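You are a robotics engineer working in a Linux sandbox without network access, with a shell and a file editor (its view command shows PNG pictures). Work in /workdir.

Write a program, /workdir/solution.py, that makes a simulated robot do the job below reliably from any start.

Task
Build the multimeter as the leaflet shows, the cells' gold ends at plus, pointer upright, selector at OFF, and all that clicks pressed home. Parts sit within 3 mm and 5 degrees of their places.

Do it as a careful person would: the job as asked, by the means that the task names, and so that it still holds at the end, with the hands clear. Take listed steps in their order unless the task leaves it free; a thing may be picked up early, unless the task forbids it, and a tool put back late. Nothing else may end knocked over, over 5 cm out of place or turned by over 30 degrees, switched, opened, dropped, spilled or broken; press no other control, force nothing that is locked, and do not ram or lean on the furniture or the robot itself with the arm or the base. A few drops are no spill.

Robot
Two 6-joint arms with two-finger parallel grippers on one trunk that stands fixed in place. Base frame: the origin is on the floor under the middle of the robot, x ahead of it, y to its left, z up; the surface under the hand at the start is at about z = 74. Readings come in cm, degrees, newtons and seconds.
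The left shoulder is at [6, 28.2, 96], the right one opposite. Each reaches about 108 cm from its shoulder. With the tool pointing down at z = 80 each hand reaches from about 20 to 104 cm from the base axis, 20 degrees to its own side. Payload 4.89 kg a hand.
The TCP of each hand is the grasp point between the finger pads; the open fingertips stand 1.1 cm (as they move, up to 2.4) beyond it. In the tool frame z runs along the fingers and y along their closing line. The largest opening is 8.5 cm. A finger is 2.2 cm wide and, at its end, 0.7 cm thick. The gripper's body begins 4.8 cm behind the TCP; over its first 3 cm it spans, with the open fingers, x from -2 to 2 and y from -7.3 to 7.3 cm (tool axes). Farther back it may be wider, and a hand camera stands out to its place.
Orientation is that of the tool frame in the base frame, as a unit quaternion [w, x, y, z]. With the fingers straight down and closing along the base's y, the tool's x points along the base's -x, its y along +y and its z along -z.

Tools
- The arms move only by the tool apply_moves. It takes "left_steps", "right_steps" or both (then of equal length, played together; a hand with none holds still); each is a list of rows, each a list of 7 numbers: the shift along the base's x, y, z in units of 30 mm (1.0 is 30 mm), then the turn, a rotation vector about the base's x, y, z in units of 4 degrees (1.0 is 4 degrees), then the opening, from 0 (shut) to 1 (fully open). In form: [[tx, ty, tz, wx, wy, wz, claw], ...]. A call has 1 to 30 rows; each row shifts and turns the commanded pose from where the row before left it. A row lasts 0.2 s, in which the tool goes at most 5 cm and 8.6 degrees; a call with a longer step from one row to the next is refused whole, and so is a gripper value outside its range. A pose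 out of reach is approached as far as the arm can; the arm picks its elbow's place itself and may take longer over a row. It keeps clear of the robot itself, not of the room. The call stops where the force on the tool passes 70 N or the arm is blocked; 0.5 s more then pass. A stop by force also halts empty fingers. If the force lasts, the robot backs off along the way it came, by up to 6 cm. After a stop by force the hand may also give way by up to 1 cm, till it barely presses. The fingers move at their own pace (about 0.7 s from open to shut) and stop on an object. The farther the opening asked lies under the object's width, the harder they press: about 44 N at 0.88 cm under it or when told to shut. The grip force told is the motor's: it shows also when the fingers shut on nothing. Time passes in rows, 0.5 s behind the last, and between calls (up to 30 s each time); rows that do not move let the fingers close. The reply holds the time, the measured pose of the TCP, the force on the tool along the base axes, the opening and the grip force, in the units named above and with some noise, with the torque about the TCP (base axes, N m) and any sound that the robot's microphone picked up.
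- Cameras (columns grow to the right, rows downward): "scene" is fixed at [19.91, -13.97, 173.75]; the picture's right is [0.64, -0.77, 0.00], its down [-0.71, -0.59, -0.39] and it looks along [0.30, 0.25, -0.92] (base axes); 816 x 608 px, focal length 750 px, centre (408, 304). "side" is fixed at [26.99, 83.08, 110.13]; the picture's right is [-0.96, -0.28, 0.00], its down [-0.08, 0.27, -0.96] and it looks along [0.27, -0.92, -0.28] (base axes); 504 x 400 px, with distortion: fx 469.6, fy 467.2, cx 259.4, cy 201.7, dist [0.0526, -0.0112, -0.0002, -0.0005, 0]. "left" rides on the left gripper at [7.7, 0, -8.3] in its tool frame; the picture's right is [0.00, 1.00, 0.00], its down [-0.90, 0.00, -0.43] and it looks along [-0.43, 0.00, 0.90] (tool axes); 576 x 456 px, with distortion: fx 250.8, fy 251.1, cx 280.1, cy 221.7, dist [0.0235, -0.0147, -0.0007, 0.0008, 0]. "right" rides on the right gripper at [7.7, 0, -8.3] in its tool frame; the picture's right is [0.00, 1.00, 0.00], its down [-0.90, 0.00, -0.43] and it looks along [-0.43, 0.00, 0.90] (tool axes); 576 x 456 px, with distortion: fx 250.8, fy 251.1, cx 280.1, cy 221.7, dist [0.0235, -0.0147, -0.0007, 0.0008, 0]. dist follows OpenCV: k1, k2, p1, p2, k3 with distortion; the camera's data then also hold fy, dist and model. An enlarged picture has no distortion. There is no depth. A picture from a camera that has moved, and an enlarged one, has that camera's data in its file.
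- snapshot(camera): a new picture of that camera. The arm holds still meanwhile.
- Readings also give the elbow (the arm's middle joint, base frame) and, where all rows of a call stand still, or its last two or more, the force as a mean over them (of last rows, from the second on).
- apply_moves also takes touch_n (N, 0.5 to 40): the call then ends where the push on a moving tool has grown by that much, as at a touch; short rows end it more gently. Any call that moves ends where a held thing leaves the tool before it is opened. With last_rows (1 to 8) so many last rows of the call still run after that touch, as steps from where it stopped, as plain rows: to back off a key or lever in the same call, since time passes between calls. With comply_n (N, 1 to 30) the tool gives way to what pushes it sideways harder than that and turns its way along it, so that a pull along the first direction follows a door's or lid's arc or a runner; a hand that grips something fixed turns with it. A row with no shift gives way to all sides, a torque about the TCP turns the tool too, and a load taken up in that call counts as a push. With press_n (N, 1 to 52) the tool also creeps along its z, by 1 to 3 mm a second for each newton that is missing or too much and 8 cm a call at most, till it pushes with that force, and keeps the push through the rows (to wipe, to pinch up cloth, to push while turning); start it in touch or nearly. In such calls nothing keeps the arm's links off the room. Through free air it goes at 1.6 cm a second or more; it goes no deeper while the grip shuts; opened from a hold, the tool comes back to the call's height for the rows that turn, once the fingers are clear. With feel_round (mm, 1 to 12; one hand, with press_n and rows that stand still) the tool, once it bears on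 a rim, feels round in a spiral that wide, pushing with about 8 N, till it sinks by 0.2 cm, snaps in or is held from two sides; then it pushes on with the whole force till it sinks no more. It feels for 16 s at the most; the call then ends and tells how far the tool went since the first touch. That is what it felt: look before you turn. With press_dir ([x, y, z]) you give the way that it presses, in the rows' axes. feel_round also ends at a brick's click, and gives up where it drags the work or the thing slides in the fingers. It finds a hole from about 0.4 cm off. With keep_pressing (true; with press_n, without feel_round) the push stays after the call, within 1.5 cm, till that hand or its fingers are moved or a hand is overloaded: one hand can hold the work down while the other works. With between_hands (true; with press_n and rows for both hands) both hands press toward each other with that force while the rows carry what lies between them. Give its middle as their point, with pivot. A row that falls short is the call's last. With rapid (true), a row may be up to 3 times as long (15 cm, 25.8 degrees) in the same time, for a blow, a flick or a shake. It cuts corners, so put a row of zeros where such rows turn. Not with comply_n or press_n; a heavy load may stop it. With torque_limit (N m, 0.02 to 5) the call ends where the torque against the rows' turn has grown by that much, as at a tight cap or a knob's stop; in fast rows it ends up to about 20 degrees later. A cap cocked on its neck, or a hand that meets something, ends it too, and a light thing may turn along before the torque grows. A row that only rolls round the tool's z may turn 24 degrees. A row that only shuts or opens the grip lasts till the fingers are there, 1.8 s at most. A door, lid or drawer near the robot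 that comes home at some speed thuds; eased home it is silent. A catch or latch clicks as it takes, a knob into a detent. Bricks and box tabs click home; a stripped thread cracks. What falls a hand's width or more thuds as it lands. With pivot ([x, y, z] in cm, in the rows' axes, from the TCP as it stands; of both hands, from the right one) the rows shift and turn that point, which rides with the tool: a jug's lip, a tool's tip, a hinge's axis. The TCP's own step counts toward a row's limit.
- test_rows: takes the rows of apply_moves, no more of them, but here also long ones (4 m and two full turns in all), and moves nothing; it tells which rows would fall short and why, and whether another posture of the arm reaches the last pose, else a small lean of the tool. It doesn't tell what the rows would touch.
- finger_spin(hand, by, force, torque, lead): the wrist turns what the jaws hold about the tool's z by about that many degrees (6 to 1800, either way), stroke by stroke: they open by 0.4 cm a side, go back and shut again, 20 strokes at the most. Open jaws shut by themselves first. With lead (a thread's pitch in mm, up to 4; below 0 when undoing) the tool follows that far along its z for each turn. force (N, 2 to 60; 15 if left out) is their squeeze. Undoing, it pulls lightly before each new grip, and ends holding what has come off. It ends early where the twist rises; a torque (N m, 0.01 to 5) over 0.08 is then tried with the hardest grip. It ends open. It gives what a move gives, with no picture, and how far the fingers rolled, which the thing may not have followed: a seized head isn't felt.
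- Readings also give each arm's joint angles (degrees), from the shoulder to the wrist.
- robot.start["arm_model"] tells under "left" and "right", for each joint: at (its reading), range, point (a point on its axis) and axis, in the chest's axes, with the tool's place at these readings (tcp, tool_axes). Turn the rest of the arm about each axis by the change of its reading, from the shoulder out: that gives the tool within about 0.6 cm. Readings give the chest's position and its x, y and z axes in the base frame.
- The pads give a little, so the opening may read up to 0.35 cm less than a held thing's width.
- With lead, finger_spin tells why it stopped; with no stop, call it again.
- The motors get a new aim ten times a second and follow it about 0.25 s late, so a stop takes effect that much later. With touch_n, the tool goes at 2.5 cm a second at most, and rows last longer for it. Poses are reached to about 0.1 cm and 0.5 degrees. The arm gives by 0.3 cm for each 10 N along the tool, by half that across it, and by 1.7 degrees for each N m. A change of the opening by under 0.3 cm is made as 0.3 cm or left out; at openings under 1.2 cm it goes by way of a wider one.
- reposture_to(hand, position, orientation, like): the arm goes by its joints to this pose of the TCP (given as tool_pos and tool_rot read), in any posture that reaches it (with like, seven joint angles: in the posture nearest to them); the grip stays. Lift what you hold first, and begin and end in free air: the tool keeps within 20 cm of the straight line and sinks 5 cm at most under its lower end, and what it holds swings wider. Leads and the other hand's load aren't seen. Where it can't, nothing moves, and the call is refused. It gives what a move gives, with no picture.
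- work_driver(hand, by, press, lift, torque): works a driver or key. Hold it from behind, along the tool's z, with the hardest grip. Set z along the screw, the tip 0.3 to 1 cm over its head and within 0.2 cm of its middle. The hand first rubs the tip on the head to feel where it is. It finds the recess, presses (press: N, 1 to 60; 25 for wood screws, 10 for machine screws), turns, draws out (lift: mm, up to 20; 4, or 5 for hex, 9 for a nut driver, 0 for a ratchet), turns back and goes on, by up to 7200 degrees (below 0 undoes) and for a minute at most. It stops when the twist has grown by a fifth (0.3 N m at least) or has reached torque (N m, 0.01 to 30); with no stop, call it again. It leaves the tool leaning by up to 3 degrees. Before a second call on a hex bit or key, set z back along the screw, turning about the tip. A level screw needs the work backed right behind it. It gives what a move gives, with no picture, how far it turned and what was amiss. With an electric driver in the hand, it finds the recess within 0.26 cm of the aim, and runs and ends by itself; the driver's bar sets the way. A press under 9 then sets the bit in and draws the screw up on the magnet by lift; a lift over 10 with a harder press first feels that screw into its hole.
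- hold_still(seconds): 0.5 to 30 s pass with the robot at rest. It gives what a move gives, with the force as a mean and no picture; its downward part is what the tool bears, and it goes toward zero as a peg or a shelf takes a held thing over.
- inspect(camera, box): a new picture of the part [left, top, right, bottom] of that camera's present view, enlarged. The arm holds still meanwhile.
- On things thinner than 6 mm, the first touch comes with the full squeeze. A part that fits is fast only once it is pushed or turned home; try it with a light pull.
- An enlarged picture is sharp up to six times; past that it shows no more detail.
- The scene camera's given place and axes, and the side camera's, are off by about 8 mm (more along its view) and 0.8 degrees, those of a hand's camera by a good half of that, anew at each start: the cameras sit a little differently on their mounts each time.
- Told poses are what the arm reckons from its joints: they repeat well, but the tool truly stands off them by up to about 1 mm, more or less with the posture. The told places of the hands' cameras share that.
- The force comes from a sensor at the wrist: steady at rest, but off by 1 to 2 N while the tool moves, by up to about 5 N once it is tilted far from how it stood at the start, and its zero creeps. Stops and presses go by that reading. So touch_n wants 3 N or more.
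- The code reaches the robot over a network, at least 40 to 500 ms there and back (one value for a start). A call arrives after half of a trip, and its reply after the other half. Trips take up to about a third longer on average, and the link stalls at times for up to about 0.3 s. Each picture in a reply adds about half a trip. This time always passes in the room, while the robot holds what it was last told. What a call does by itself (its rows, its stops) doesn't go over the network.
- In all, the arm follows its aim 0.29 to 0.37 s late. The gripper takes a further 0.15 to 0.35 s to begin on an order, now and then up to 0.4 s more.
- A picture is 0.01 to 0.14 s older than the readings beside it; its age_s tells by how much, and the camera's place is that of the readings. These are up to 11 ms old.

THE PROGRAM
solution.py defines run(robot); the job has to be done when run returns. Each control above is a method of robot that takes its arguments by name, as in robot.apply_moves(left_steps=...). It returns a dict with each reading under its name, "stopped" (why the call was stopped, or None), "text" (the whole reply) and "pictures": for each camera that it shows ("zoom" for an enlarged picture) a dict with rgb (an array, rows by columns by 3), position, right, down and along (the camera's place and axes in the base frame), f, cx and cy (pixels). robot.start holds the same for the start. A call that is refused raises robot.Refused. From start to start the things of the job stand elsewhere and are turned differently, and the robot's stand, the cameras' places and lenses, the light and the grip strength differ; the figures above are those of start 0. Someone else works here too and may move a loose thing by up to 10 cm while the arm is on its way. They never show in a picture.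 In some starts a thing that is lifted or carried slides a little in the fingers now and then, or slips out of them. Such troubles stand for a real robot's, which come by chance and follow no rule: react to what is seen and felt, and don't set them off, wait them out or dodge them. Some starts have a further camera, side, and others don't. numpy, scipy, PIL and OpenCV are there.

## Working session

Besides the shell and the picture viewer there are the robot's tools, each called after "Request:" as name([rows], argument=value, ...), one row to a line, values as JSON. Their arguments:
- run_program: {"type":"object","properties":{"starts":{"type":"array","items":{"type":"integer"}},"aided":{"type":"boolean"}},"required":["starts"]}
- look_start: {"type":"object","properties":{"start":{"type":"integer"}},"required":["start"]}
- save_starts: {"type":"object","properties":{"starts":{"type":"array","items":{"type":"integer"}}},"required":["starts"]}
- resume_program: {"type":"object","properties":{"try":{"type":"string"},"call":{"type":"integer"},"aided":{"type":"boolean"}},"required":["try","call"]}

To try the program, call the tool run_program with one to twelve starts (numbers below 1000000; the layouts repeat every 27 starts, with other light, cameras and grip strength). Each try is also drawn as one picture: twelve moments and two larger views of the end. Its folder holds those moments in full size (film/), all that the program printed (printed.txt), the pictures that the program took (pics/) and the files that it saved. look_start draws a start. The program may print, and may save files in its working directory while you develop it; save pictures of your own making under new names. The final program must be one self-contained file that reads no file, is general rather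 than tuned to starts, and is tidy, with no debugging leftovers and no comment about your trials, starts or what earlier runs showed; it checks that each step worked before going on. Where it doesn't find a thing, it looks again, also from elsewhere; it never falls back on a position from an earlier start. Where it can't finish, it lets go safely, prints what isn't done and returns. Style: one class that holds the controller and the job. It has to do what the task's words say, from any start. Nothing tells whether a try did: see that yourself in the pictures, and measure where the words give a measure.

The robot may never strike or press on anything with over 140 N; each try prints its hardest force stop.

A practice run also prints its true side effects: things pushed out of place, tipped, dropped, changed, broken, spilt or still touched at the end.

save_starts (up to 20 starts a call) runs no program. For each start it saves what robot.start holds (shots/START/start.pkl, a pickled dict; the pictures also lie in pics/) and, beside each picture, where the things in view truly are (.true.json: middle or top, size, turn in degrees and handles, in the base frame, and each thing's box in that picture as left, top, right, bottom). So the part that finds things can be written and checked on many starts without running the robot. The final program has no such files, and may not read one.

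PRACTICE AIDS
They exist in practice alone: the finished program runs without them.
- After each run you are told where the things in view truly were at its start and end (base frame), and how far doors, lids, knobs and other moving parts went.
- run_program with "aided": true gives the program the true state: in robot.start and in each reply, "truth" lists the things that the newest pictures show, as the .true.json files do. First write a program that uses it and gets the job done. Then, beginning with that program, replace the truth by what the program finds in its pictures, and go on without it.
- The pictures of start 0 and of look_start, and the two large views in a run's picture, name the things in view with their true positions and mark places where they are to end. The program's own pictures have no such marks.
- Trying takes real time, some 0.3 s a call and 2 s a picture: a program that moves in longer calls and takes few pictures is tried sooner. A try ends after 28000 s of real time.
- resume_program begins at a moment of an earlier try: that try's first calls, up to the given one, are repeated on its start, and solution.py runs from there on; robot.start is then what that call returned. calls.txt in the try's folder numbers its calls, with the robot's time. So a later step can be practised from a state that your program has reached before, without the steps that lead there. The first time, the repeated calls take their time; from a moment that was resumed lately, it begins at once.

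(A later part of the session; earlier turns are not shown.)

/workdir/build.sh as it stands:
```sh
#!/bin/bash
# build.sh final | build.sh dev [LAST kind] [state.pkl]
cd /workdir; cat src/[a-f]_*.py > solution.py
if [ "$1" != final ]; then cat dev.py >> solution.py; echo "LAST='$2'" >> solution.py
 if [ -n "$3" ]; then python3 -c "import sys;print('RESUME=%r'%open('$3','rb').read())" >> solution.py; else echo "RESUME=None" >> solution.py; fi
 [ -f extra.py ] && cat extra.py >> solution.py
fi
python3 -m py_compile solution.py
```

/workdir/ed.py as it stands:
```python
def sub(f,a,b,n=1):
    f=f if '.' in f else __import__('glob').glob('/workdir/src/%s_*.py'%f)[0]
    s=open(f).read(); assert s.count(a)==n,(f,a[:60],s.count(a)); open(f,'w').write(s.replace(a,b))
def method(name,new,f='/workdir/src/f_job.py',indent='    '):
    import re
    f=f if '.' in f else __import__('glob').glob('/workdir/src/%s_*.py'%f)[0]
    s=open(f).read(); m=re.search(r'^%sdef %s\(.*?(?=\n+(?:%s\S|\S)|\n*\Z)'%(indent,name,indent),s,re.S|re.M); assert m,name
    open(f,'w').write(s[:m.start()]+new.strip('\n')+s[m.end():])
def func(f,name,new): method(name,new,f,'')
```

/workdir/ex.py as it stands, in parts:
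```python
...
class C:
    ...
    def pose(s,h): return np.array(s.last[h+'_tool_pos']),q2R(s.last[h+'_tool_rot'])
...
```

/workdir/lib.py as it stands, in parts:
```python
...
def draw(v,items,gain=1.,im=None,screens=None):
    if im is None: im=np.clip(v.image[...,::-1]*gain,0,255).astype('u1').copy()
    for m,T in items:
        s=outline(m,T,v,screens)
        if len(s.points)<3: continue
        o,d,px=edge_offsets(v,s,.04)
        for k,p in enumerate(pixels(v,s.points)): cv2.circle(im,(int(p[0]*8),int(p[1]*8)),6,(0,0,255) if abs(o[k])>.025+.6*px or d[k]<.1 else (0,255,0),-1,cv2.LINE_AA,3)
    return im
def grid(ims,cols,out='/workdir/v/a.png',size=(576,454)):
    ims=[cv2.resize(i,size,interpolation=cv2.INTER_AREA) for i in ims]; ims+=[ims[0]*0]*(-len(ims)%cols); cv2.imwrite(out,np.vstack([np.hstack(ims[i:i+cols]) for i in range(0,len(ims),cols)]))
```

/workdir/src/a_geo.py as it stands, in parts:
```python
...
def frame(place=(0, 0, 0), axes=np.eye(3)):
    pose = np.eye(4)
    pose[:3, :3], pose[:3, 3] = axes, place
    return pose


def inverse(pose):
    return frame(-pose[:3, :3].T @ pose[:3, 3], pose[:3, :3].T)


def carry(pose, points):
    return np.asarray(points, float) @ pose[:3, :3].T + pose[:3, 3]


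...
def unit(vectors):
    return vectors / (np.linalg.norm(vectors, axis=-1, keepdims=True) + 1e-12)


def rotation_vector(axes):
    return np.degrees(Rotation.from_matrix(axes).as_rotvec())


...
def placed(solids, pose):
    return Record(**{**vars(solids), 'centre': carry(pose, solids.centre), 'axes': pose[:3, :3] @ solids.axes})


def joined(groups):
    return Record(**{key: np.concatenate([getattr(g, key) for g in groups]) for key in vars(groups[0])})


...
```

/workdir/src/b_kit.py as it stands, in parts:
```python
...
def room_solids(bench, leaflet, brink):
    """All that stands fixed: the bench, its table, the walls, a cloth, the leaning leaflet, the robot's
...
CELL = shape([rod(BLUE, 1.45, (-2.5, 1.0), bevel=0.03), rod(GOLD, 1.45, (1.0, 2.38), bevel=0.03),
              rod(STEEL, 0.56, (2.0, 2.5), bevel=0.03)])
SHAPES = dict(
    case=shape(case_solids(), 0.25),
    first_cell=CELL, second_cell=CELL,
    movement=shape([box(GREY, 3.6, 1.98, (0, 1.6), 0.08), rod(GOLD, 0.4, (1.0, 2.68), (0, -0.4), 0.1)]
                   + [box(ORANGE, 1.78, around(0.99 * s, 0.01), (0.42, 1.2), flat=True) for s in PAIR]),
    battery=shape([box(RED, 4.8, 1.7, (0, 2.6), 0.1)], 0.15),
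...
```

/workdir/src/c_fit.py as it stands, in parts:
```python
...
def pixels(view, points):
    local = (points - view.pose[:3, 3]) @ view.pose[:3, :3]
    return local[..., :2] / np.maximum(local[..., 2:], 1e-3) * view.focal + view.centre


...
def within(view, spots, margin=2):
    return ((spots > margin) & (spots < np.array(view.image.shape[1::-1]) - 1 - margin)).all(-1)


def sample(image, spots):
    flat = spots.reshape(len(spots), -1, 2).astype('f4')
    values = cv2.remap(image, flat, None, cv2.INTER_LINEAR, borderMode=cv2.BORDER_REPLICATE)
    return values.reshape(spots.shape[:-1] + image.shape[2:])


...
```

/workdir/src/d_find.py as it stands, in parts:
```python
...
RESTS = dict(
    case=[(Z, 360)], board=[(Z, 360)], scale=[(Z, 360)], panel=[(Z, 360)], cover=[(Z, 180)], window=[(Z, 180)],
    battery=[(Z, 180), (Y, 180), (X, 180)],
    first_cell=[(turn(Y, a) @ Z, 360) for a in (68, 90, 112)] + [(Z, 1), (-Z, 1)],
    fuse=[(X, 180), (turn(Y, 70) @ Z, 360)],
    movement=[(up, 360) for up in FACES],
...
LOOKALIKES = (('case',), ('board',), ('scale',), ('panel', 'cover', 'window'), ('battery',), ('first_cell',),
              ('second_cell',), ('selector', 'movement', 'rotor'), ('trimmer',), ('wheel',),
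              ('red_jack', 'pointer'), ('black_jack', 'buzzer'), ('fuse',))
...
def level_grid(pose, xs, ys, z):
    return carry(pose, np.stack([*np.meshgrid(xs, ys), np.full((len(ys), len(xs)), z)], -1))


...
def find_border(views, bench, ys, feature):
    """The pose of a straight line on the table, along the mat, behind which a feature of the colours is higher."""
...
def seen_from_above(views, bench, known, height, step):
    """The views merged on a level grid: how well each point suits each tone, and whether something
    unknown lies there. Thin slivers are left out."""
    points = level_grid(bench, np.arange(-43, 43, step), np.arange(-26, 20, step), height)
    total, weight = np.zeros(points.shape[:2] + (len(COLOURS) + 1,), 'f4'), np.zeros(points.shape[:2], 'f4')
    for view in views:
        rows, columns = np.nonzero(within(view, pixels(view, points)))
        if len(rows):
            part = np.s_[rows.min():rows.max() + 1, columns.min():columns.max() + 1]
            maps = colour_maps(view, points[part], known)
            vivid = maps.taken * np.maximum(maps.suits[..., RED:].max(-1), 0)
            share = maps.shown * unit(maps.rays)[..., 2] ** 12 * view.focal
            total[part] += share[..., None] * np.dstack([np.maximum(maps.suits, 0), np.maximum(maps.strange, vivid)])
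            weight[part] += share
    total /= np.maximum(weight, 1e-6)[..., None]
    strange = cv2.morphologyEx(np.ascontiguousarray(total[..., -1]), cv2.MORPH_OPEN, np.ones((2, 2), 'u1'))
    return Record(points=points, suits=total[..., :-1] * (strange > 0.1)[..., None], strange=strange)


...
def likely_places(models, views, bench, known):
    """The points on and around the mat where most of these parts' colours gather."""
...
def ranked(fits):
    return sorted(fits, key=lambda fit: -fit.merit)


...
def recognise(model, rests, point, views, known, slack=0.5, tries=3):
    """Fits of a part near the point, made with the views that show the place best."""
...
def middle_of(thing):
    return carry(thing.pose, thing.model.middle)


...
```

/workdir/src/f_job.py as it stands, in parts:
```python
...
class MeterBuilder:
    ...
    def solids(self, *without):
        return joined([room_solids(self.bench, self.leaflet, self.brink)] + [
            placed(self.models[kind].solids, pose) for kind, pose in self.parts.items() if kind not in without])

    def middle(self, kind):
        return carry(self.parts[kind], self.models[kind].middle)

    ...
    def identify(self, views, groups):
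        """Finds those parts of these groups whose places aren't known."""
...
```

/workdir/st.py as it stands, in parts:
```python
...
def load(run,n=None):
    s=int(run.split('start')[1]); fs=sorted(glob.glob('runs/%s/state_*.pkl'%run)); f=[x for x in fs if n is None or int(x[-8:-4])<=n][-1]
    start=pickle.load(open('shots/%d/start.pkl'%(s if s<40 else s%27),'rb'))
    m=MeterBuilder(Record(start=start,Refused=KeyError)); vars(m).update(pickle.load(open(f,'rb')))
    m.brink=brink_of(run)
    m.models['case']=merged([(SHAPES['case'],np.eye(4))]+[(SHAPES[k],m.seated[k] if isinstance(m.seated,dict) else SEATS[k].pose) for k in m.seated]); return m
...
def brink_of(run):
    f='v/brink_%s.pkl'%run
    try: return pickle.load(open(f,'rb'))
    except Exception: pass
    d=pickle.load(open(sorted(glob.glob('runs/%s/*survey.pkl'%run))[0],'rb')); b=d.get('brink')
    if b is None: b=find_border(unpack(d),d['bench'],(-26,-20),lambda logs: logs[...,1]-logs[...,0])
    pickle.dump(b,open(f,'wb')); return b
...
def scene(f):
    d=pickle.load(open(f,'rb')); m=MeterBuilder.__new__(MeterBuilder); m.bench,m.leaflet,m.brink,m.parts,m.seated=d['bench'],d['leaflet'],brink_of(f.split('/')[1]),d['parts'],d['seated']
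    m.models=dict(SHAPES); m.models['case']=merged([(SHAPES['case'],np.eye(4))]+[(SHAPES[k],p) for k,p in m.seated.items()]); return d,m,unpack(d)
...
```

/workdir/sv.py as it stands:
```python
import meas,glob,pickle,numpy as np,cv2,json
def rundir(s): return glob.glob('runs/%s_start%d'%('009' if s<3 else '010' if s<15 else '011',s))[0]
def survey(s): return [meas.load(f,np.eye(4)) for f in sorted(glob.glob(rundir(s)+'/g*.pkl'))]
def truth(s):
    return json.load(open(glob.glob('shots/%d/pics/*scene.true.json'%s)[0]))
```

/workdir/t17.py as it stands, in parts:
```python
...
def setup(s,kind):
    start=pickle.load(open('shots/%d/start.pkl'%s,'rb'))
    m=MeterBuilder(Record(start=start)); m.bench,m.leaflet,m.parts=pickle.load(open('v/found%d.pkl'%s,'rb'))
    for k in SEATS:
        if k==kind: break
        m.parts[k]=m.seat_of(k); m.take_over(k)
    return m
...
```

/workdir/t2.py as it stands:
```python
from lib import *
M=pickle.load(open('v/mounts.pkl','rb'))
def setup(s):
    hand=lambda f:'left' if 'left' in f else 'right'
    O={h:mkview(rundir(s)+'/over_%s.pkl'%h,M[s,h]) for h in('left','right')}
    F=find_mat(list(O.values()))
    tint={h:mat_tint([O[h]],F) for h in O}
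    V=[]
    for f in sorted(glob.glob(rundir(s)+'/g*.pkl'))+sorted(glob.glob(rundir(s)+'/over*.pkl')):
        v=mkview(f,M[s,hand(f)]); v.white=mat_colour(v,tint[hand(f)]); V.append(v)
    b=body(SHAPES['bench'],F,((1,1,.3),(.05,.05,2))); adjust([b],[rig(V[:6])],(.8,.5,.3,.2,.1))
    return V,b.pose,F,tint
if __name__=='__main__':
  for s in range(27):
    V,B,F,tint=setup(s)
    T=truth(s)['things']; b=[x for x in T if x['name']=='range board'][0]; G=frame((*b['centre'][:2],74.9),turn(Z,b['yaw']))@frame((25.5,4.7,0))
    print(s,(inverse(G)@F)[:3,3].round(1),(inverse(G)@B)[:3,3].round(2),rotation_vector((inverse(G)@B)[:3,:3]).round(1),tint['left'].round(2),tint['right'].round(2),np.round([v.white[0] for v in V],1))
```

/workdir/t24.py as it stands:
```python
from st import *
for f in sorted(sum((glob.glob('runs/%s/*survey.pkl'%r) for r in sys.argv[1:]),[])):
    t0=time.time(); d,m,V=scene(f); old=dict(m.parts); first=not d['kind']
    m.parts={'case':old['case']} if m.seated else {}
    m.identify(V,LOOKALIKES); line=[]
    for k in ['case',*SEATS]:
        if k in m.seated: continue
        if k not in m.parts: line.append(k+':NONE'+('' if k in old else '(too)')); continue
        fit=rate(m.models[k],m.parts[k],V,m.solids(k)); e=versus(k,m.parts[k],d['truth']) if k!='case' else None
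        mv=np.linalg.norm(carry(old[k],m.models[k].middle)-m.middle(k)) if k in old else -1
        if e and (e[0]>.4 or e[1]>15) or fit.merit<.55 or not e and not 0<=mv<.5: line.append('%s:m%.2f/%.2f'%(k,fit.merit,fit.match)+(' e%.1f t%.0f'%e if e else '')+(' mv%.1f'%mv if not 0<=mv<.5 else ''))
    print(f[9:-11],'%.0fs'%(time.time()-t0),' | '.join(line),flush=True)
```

```bash
cd /workdir; export OMP_NUM_THREADS=1; python3 t24.py 022_start{0,3,4,8,9,10} > v/o1 2>&1 & python3 t24.py 022_start{12,13,19,21,22,23} > v/o2 2>&1; wait; cat v/o1 v/o2
```

```text
start0/0035_ 45s board:m0.48/0.65 e0.3 t0 | black_jack:m0.55/0.72 e0.3 t0
start10/0035_ 40s black_jack:m0.77/0.83 e0.4 t9
start3/0035_ 43s 
start3/0105_second_cell 38s 
start3/0127_second_cell 42s rotor:m0.55/0.80 e0.1 t0 | window:m0.88/0.98 mv0.9
start4/0035_ 41s 
start8/0035_ 43s trimmer:m0.50/0.81 e0.1 t10 | fuse:m0.54/0.54 e0.1 t0
start8/0658_window 11s window:m0.48/0.39
start8/0680_window 14s window:m0.40/0.24
start8/0714_window 9s window:m0.49/0.39
start8/0736_window 14s window:m0.46/0.34
start8/0770_window 9s window:m0.49/0.40
start8/0792_window 12s window:m0.40/0.27
start8/0826_window 10s window:m0.48/0.38
start8/0848_window 15s window:m0.39/0.22
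start8/0882_window 10s window:m0.49/0.40
start8/0904_window 13s window:m0.40/0.24
start8/0938_window 9s window:m0.48/0.38
start8/0960_window 12s window:m0.39/0.24
start9/0035_ 38s fuse:m0.68/0.62 e0.2 t27 | rotor:m0.55/0.71 e0.4 t15 | wheel:m0.42/0.50 e0.9 t87
start9/0924_wheel 6s wheel:m0.45/0.52 e0.9 t87
start9/0946_wheel 7s wheel:m0.43/0.56 e1.1 t57 | selector:m0.51/0.62 e0.2 t0
start12/0035_ 45s red_jack:m0.43/0.96 e0.1 t0 mv18.3
start12/0997_black_jack 7s black_jack:NONE(too)
start12/1013_black_jack 8s black_jack:NONE(too)
start12/1029_black_jack 7s black_jack:NONE(too)
start12/1045_black_jack 8s black_jack:NONE(too)
start12/1061_black_jack 8s black_jack:NONE(too)
start12/1077_black_jack 9s black_jack:m0.31/0.26 e43.7 t90 mv-1.0
start12/1093_black_jack 7s black_jack:NONE(too)
start12/1109_black_jack 7s black_jack:NONE(too)
start12/1125_black_jack 8s black_jack:NONE(too)
start12/1141_black_jack 9s black_jack:NONE(too)
start12/1157_black_jack 7s black_jack:NONE(too)
start12/1173_black_jack 9s black_jack:NONE(too)
start12/1189_black_jack 6s black_jack:NONE(too)
start12/1205_black_jack 8s black_jack:NONE(too)
start13/0035_ 39s buzzer:m0.54/0.45 e0.4 t57 | panel:m0.67/0.69 e41.9 t0 | cover:m0.58/0.73 e42.0 t0
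start19/0035_ 44s rotor:m0.43/0.44 e0.3 t60 | black_jack:m0.52/0.58 e0.1 t0
start19/0184_movement 34s rotor:m0.45/0.39 e0.3 t61
start21/0035_ 40s second_cell:m0.65/0.68 e37.9 t19 mv2.5
start22/0035_ 35s black_jack:m0.41/0.55 e0.2 t0
start23/0035_ 35s rotor:m0.54/0.89 e0.1 t0 | panel:m0.54/0.63 e0.1 t0
```

```bash
cd /workdir; cat > t25.py <<'EOF'
from st import *
import lib
def crop(v,c,items,half=4):
    p=pixels(v,c); r=int(half*v.focal/np.linalg.norm(c-v.pose[:3,3])); im=draw(v,items,1.2); im=cv2.copyMakeBorder(im,r,r,r,r,0); x,y=int(p[0])+r,int(p[1])+r
    return im[y-r:y+r,x-r:x+r]
def best_views(V,c): return sorted([v for v in V if within(v,pixels(v,c))],key=lambda v:-unit(v.pose[:3,3]-c)[2])[:2]
if __name__=='__main__':
    d,m,V=scene('runs/022_start21/0035__survey.pkl'); m.parts={}; m.identify(V,LOOKALIKES[:7]); ims=[]
    for k in('first_cell','second_cell'):
        c=m.middle(k); print(k,carry(inverse(m.bench),c)); ims+=[crop(v,c,[(CELL,m.parts[k])]) for v in best_views(V,c)]
    for t in d['truth']['things'] if isinstance(d['truth'],dict) else d['truth']:
        if 'cell' in t['name']: c=np.array(t['centre']); print(carry(inverse(m.bench),c)); ims+=[crop(v,c,[]) for v in best_views(V,c)]
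    from t2 import setup
    for s,n in[(6,'switch rotor'),(13,'black jack'),(18,'buzzer'),(18,'meter fuse'),(19,'meter fuse')]:
        V,B,F,tint=setup(s); c=np.array([t for t in truth(s)['things'] if t['name']==n][0]['centre']); print(s,n,carry(inverse(B),c),len(best_views(V[:6],c))); ims+=[crop(v,c,[]) for v in best_views(V[:6],c)]
    grid(ims,6,size=(260,260))
EOF
python3 t25.py
```

```text
first_cell [-29.218 -18.855   0.718]
second_cell [-25.762  18.604   4.71 ]
[-29.21  -18.942   0.643]
[-15.611 -18.023   0.643]
6 switch rotor [ 16.304 -20.35    0.512] 1
13 black jack [ 20.83  -22.918   0.104] 1
18 buzzer [-17.036 -20.801  -0.016] 1
18 meter fuse [-12.337 -21.905  -0.416] 2
19 meter fuse [-15.028 -22.876  -0.473] 1
```

View /workdir/v/a.png

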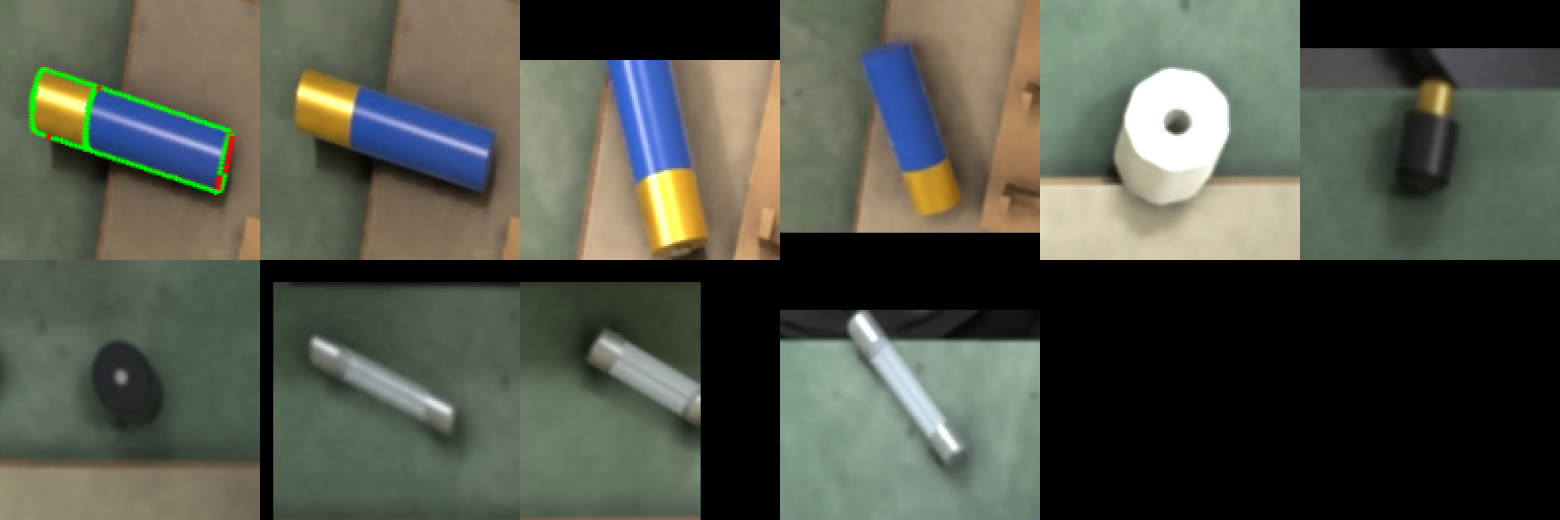

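```bash
cd /workdir; cat > t26.py <<'EOF'
from st import *
from t2 import setup
def why(kinds,V,B,known,c):
    models={k:SHAPES[k] for k in kinds}; P=likely_places(models,V,B,known)
    print('  places',[(carry(inverse(B),p)[:2].round(0).tolist()) for p in P])
    for p in P:
        for k in kinds:
            f=ranked(recognise(SHAPES[k],RESTS[k],p,V,known))[:1]
            if f and (np.linalg.norm((p-c)[:2])<3 or f[0].merit>.3): print('    ',k,'d%.1f'%np.linalg.norm((p-c)[:2]),'merit %.2f match %.2f n %d'%(f[0].merit,f[0].match,f[0].count),carry(inverse(B),middle_of(f[0])))
d,m,V=scene('runs/022_start21/0035__survey.pkl'); m.parts.pop('second_cell'); m.parts={}; m.identify(V,LOOKALIKES[:6])
why(['second_cell'],V,m.bench,m.solids(),carry(m.bench,(-15.6,-18,0)))
for s,n,kinds in[(6,'switch rotor',['rotor']),(13,'black jack',['black_jack']),(18,'buzzer',['buzzer']),(18,'meter fuse',['fuse']),(19,'meter fuse',['fuse'])]:
    V,B,F,tint=setup(s); B,Lf,P=pickle.load(open('v/found%d.pkl'%s,'rb')); c=np.array([t for t in truth(s)['things'] if t['name']==n][0]['centre'])
    Br=find_border(V[:6],B,(-26,-20),lambda logs:logs[...,1]-logs[...,0]); print(s,n,'brink',(inverse(B)@Br)[:3,3],rotation_vector((inverse(B)@Br)[:3,:3]))
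    known=joined([room_solids(B,Lf,Br)]+[placed(SHAPES[k].solids,p) for k,p in P.items() if k not in kinds]); why(kinds,V[:6],B,known,c)
EOF
export OMP_NUM_THREADS=1; python3 t26.py
```

```text
  places [[-17.0, -19.0], [24.0, -5.0], [-27.0, 20.0]]
     second_cell d1.3 merit 0.59 match 0.58 n 233 [-15.861 -17.769   1.566]
     second_cell d39.4 merit 0.65 match 0.68 n 47 [-25.762  18.604   4.71 ]
6 switch rotor brink [ -0.   -22.75  -0.9 ] [0. 0. 0.]
  places [[16.0, -20.0], [15.0, -20.0], [17.0, -21.0]]
     rotor d0.1 merit 0.69 match 0.91 n 100 [ 16.295 -20.062   0.28 ]
     rotor d1.3 merit 0.47 match 0.35 n 100 [ 16.237 -20.182   0.949]
     rotor d1.5 merit 0.59 match 0.75 n 98 [ 16.378 -20.016   0.596]
13 black jack brink [ -0.   -21.25  -0.9 ] [-0.  0. -5.]
  places [[13.0, 3.0], [14.0, 3.0], [12.0, 3.0]]
18 buzzer brink [  0.   -20.75  -0.9 ] [ 0. -0. -1.]
  places [[23.0, 13.0], [13.0, 2.0], [28.0, 13.0]]
     buzzer d37.8 merit 0.37 match 0.43 n 72 [12.577  1.895  0.7  ]
18 meter fuse brink [  0.   -20.75  -0.9 ] [ 0. -0. -1.]
  places []
19 meter fuse brink [ -0.   -20.75  -0.9 ] [-0. -0. -6.]
  places [[-2.0, -7.0]]
```

```bash
cd /workdir; cat > t27.py <<'EOF'
from st import *
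from t2 import setup
for f in sorted(glob.glob('runs/022*/0035__survey.pkl')):
    d=pickle.load(open(f,'rb')); b=brink_of(f.split('/')[1]); r=inverse(d['bench'])@b; l=inverse(d['bench'])@d['leaflet']
    print(f[9:16],'brink %.2f %.0f'%(r[1,3],rotation_vector(r[:3,:3])[2]),'leaflet %.2f %.0f'%(l[1,3],rotation_vector(l[:3,:3])[2]))
ims=[]
for s in (13,18,19):
    V,B,F,tint=setup(s); B,Lf,P=pickle.load(open('v/found%d.pkl'%s,'rb'))
    G=level_grid(B,np.arange(-36,36,.1),np.arange(-30,-16,.1),-.9); im=np.zeros(G.shape,'f4')
    for v in V[:6]:
        sp=pixels(v,G); w=within(v,sp); im[w]=sample(v.image,sp)[w]
    ims.append(im[::-1,:,::-1])
for s in (13,19,8):
    d,m,V=scene('runs/022_start%d/0035__survey.pkl'%s); G=level_grid(m.bench,np.arange(-36,36,.1),np.arange(-30,-16,.1),-.9); im=np.zeros(G.shape,'f4')
    for v in V:
        sp=pixels(v,G); w=within(v,sp); im[w]=sample(v.image,sp)[w]
    ims.append(im[::-1,:,::-1])
grid([i.astype('u1') for i in ims],2,size=(720,140))
EOF
export OMP_NUM_THREADS=1; python3 t27.py
```

```text
start0/ brink -24.00 0 leaflet 18.30 -3
start10 brink -22.00 -1 leaflet 17.74 -4
start12 brink -24.00 0 leaflet 18.96 -1
start13 brink -24.00 0 leaflet 17.43 2
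start19 brink -24.00 0 leaflet 17.18 5
start21 brink -24.00 0 leaflet 18.15 -1
start22 brink -23.50 -1 leaflet 17.40 -0
start23 brink -23.75 -1 leaflet 18.81 -0
start3/ brink -24.00 0 leaflet 19.21 -0
start4/ brink -24.00 0 leaflet 17.75 2
start8/ brink -24.00 0 leaflet 18.15 4
start9/ brink -23.25 -1 leaflet 17.50 -4
```

View /workdir/v/a.png

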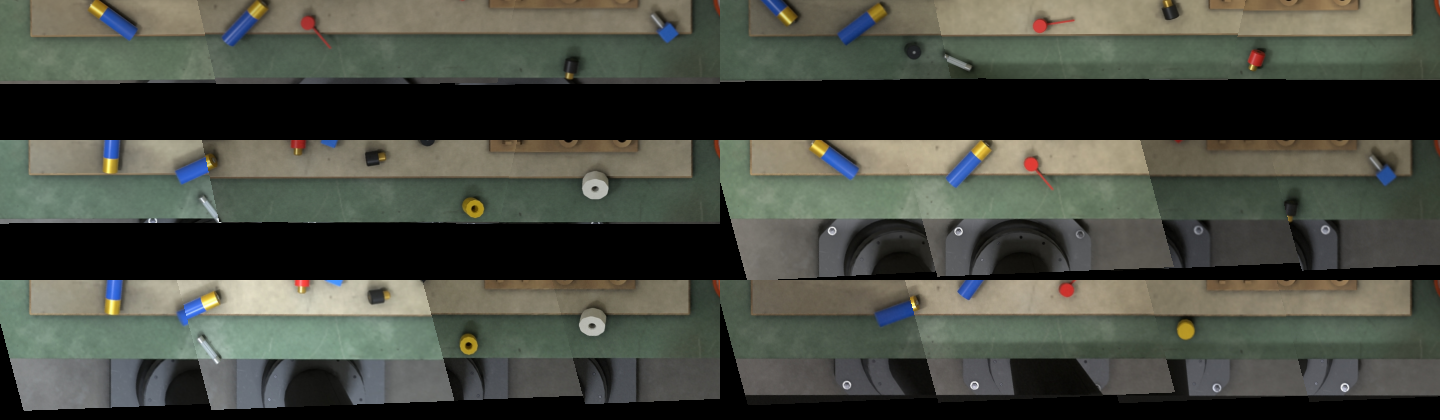

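```bash
cd /workdir; python3 - <<'EOF'
from ed import *
sub('d',"np.arange(-26, 20, step)","np.arange(-26, 17, step)")
sub('t3.py',"Br=find_border(V[:6],B,(-26,-20),lambda logs:logs[...,1]-logs[...,0])","Br=B@frame((0,-22 if s==10 else -23.25 if s==9 else -24,-.9))")
EOF
cat > t28.py <<'EOF'
from st import *
from t2 import setup
s=6; V,B,F,tint=setup(s); B,Lf,P=pickle.load(open('v/found%d.pkl'%s,'rb')); Br=B@frame((0,-24,-.9)); V=V[:6]
kinds=('selector','movement','rotor')
known=joined([room_solids(B,Lf,Br)]+[placed(SHAPES[k].solids,p) for k,p in P.items() if k in sum(LOOKALIKES[:7],())])
for k in kinds: print(k,carry(inverse(B),carry(P[k],SHAPES[k].middle)))
for p in likely_places({k:SHAPES[k] for k in kinds},V,B,known):
    print(carry(inverse(B),p)[:2],['%.2f'%ranked(recognise(SHAPES[k],RESTS[k],p,V,known))[0].merit for k in kinds])
ims=[]
for s in (9,10,22,23):
    d,m,V=scene('runs/022_start%d/0035__survey.pkl'%s); G=level_grid(m.bench,np.arange(-36,36,.1),np.arange(-30,-16,.1),-.9); im=np.zeros(G.shape,'f4')
    for v in V:
        sp=pixels(v,G); w=within(v,sp); im[w]=sample(v.image,sp)[w]
    im[np.abs(carry(inverse(m.brink),G)[...,1])<.05]=(255,0,0)
    ims.append(im[::-1,:,::-1])
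grid([i.astype('u1') for i in ims],2,size=(720,140))
EOF
export OMP_NUM_THREADS=1; python3 t3.py 13 18 19 6 > v/o1 & python3 t28.py; wait; cat v/o1
```

```text
selector [28.915 -5.3    1.059]
movement [-15.992  -8.629   0.989]
rotor [ 16.423 -20.148   0.596]
[29. -5.] ['0.85', '0.25', '0.16']
[ 16.2 -20.4] ['0.09', '0.32', '0.61']
[-15.2  -7.8] ['0.10', '0.54', '-0.01']
[27.  -5.2] ['0.55', '0.25', '0.17']
[28.8 -7. ] ['0.72', '0.29', '0.20']
[-1.8 12. ] ['-0.19', '-0.08', '-0.22']
[-15. -10.] ['0.09', '0.55', '-0.02']
[27.8 -4.4] ['0.86', '0.18', '0.19']
[-15.4  -9. ] ['0.10', '0.55', '-0.02']
13 24s L481/0 | battery:e0.1 m0.91 t180/0(1 d-0.00) | selector:e0.1 m0.80 t31/31(31 d0.17) | buzzer:e0.3 m0.69 t148/90(148 d0.14)
18 24s L389/0 | movement:m0.54 t90 d0.01
19 23s L500/0 | panel:e0.4 m0.75 t0/0(0 d-0.08) | rotor:e0.2 m0.75 t151/30(29 d0.20) | wheel:e0.3 m0.89 t178/180(2 d0.19) | fuse:e0.6 m0.80 t115/90(66 d0.10)
6 22s L355/0 | case:e0.5 m0.79 t0/0(0 d0.00) | first_cell:e0.4 m0.78 t90/90(85 d0.02) | movement:m0.49 t90 d0.06 | rotor:e0.5 m0.61 t166/27(10 d0.20) | wheel:e0.1 m0.91 t2/0(2 d0.13)
```

View /workdir/v/a.png

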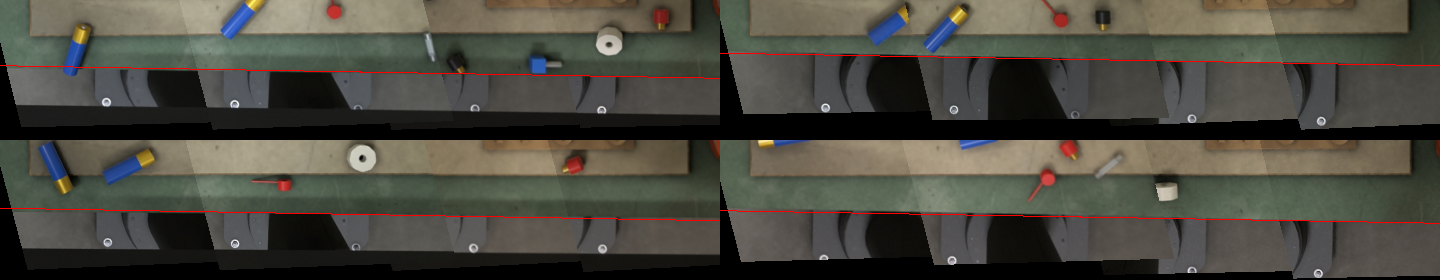

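```bash
cd /workdir; ls extra.py 2>/dev/null; ./build.sh dev second_cell; python3 -m pyflakes solution.py 2>/dev/null | head; cat sm.sh
```

```text
#!/bin/bash
for d in runs/$1_*; do echo "== $d $(grep -c . $d/calls.txt) $(head -c 150 $d/printed.txt)"; grep -h "TROUBLE\|STOCK\|NOT THERE\|END\|pop\|thud\|Error\|leant" $d/log.txt | sed 's/; the commanded pose is now the measured one//; s/stopped in row [0-9]* //' | cut -c1-${2:-170} | uniq -f1 | head -${3:-14}; done
```

Request:
run_program(starts=[6], aided=true)

```text
start 6: the program ran to its end; ended at 283 s after 132 calls; force stops 0; side effects: none; picture: runs/023_start6/film.png
truly, at the start (base frame, cm): meter case middle [49.1, -1.0, 76.3], turned -90.0 degrees; block battery middle [43.1, 9.8, 76.2], turned -84.0 degrees; switch rotor middle [28.9, -17.3, 75.1], turned 18.0 degrees; scale plate middle [51.8, 24.5, 76.3], turned -90.0 degrees; round cell middle [34.0, 28.1, 75.6], turned -156.0 degrees; round cell middle [28.2, 14.0, 75.3], turned 3.0 degrees; battery cover middle [58.6, 15.0, 77.0], turned -95.0 degrees; range board middle [44.4, 24.5, 77.8], turned -90.0 degrees; meter fuse middle [29.9, -24.5, 75.2], turned 10.0 degrees; buzzer middle [61.4, 0.6, 75.6], turned 32.0 degrees; zero trimmer middle [42.7, -13.5, 75.6], turned -134.0 degrees; range panel middle [48.1, -16.0, 76.5], turned -93.0 degrees; range selector middle [43.8, -29.9, 75.9], turned -57.0 degrees; zero wheel middle [54.7, -25.1, 75.6], turned -86.0 degrees; red jack middle [33.9, 1.5, 75.6], turned -110.0 degrees; black jack middle [30.3, -30.2, 75.6], turned 3.0 degrees
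truly, at the end (base frame, cm): meter case middle [49.1, -1.1, 76.3], turned -90.0 degrees; block battery middle [43.1, 9.8, 76.2], turned -84.0 degrees; switch rotor middle [28.8, -17.3, 75.1], turned 18.0 degrees; scale plate middle [51.8, 24.5, 76.3], turned -90.0 degrees; round cell middle [42.3, 1.6, 76.4], turned -90.0 degrees; round cell middle [42.3, -3.8, 76.4], turned -90.0 degrees; battery cover middle [58.6, 15.0, 77.0], turned -95.0 degrees; range board middle [44.4, 24.5, 77.8], turned -90.0 degrees; meter fuse middle [29.9, -24.5, 75.2], turned 10.0 degrees; buzzer middle [61.4, 0.6, 75.6], turned 32.0 degrees; zero trimmer middle [42.7, -13.5, 75.6], turned -134.0 degrees; range panel middle [48.1, -16.0, 76.5], turned -93.0 degrees; range selector middle [43.8, -29.9, 75.9], turned -57.0 degrees; zero wheel middle [54.7, -25.1, 75.6], turned -86.0 degrees; red jack middle [34.0, 1.4, 75.6], turned -54.0 degrees; black jack middle [30.4, -30.1, 75.6], turned 35.0 degrees
```

```bash
cd /workdir; grep "ready\|close\|plan\|TROU\|push\|gripped\|truth" runs/023_start6/log.txt | cut -c1-150; ./build.sh dev; tail -3 solution.py; cp -r src v/src_024
```

```text
#35 ready; bench [49.08 -0.82 74.94] missing []
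#35   truth case err [ 0.34 -0.04  0.11] tilt 0 vs 0 in case [-0.04 -0.34  1.35]
#35   truth second_cell err [-0.11  0.19  0.36] tilt 90 vs 13 in case [-15.04 -21.24   0.33]
#41   close first_cell moved [ 0.01  0.01 -0.  ] tilt 90 merit 0.87 match 0.99  
#41   truth first_cell err [0.06 0.03 0.06] tilt 90 vs 0 in case [-29.14 -15.44   0.64]
#41   plan S2.2 left lean 10/10 gap 0.12/0.07 w1.45 tip [-0.26  0.   -0.43]
#48   gripped, tip in part [-0.32  0.   -0.47]
#67   push first_cell held 10 0.59 -> 0.32 
#72   truth first_cell err [0.01 0.02 0.12] tilt 90 vs 0 in case [-2.69 -6.85  1.61]
#78   push first_cell tips 14 0.22 -> -0.02 CLICK
#79   push first_cell tips 26 -0.02 -> -0.04 CLICK
#85   truth first_cell err [ 0.02 -0.    0.08] tilt 90 vs 2 in case [-2.72 -6.86  1.43]
#94   close second_cell moved [ 0.11 -0.2  -0.34] tilt 77 merit 0.87 match 0.97 LEANS 
#94   truth second_cell err [ 0.   -0.02  0.02] tilt 77 vs 13 in case [-15.02 -20.95   0.32]
#94   plan S0.7 left lean 14/0 gap 0.24/0.24 w1.45 tip [-0.48  0.   -0.05]
#100   gripped, tip in part [-0.5   0.   -0.06]
#115   push second_cell held 10 0.62 -> 0.18 CLICK
#119   truth second_cell err [-0.05 -0.07  0.06] tilt 90 vs 6 in case [ 2.63 -6.8   1.53]
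#125   push second_cell tips 14 0.12 -> 0.04 CLICK
#126   push second_cell tips 26 0.04 -> 0.02 CLICK
#132   truth second_cell err [-0.05  0.    0.08] tilt 90 vs 10 in case [ 2.71 -6.8   1.44]
    except Exception: DEV.robot.note(traceback.format_exc()); print(traceback.format_exc()[-600:])
LAST=''
RESUME=None
```

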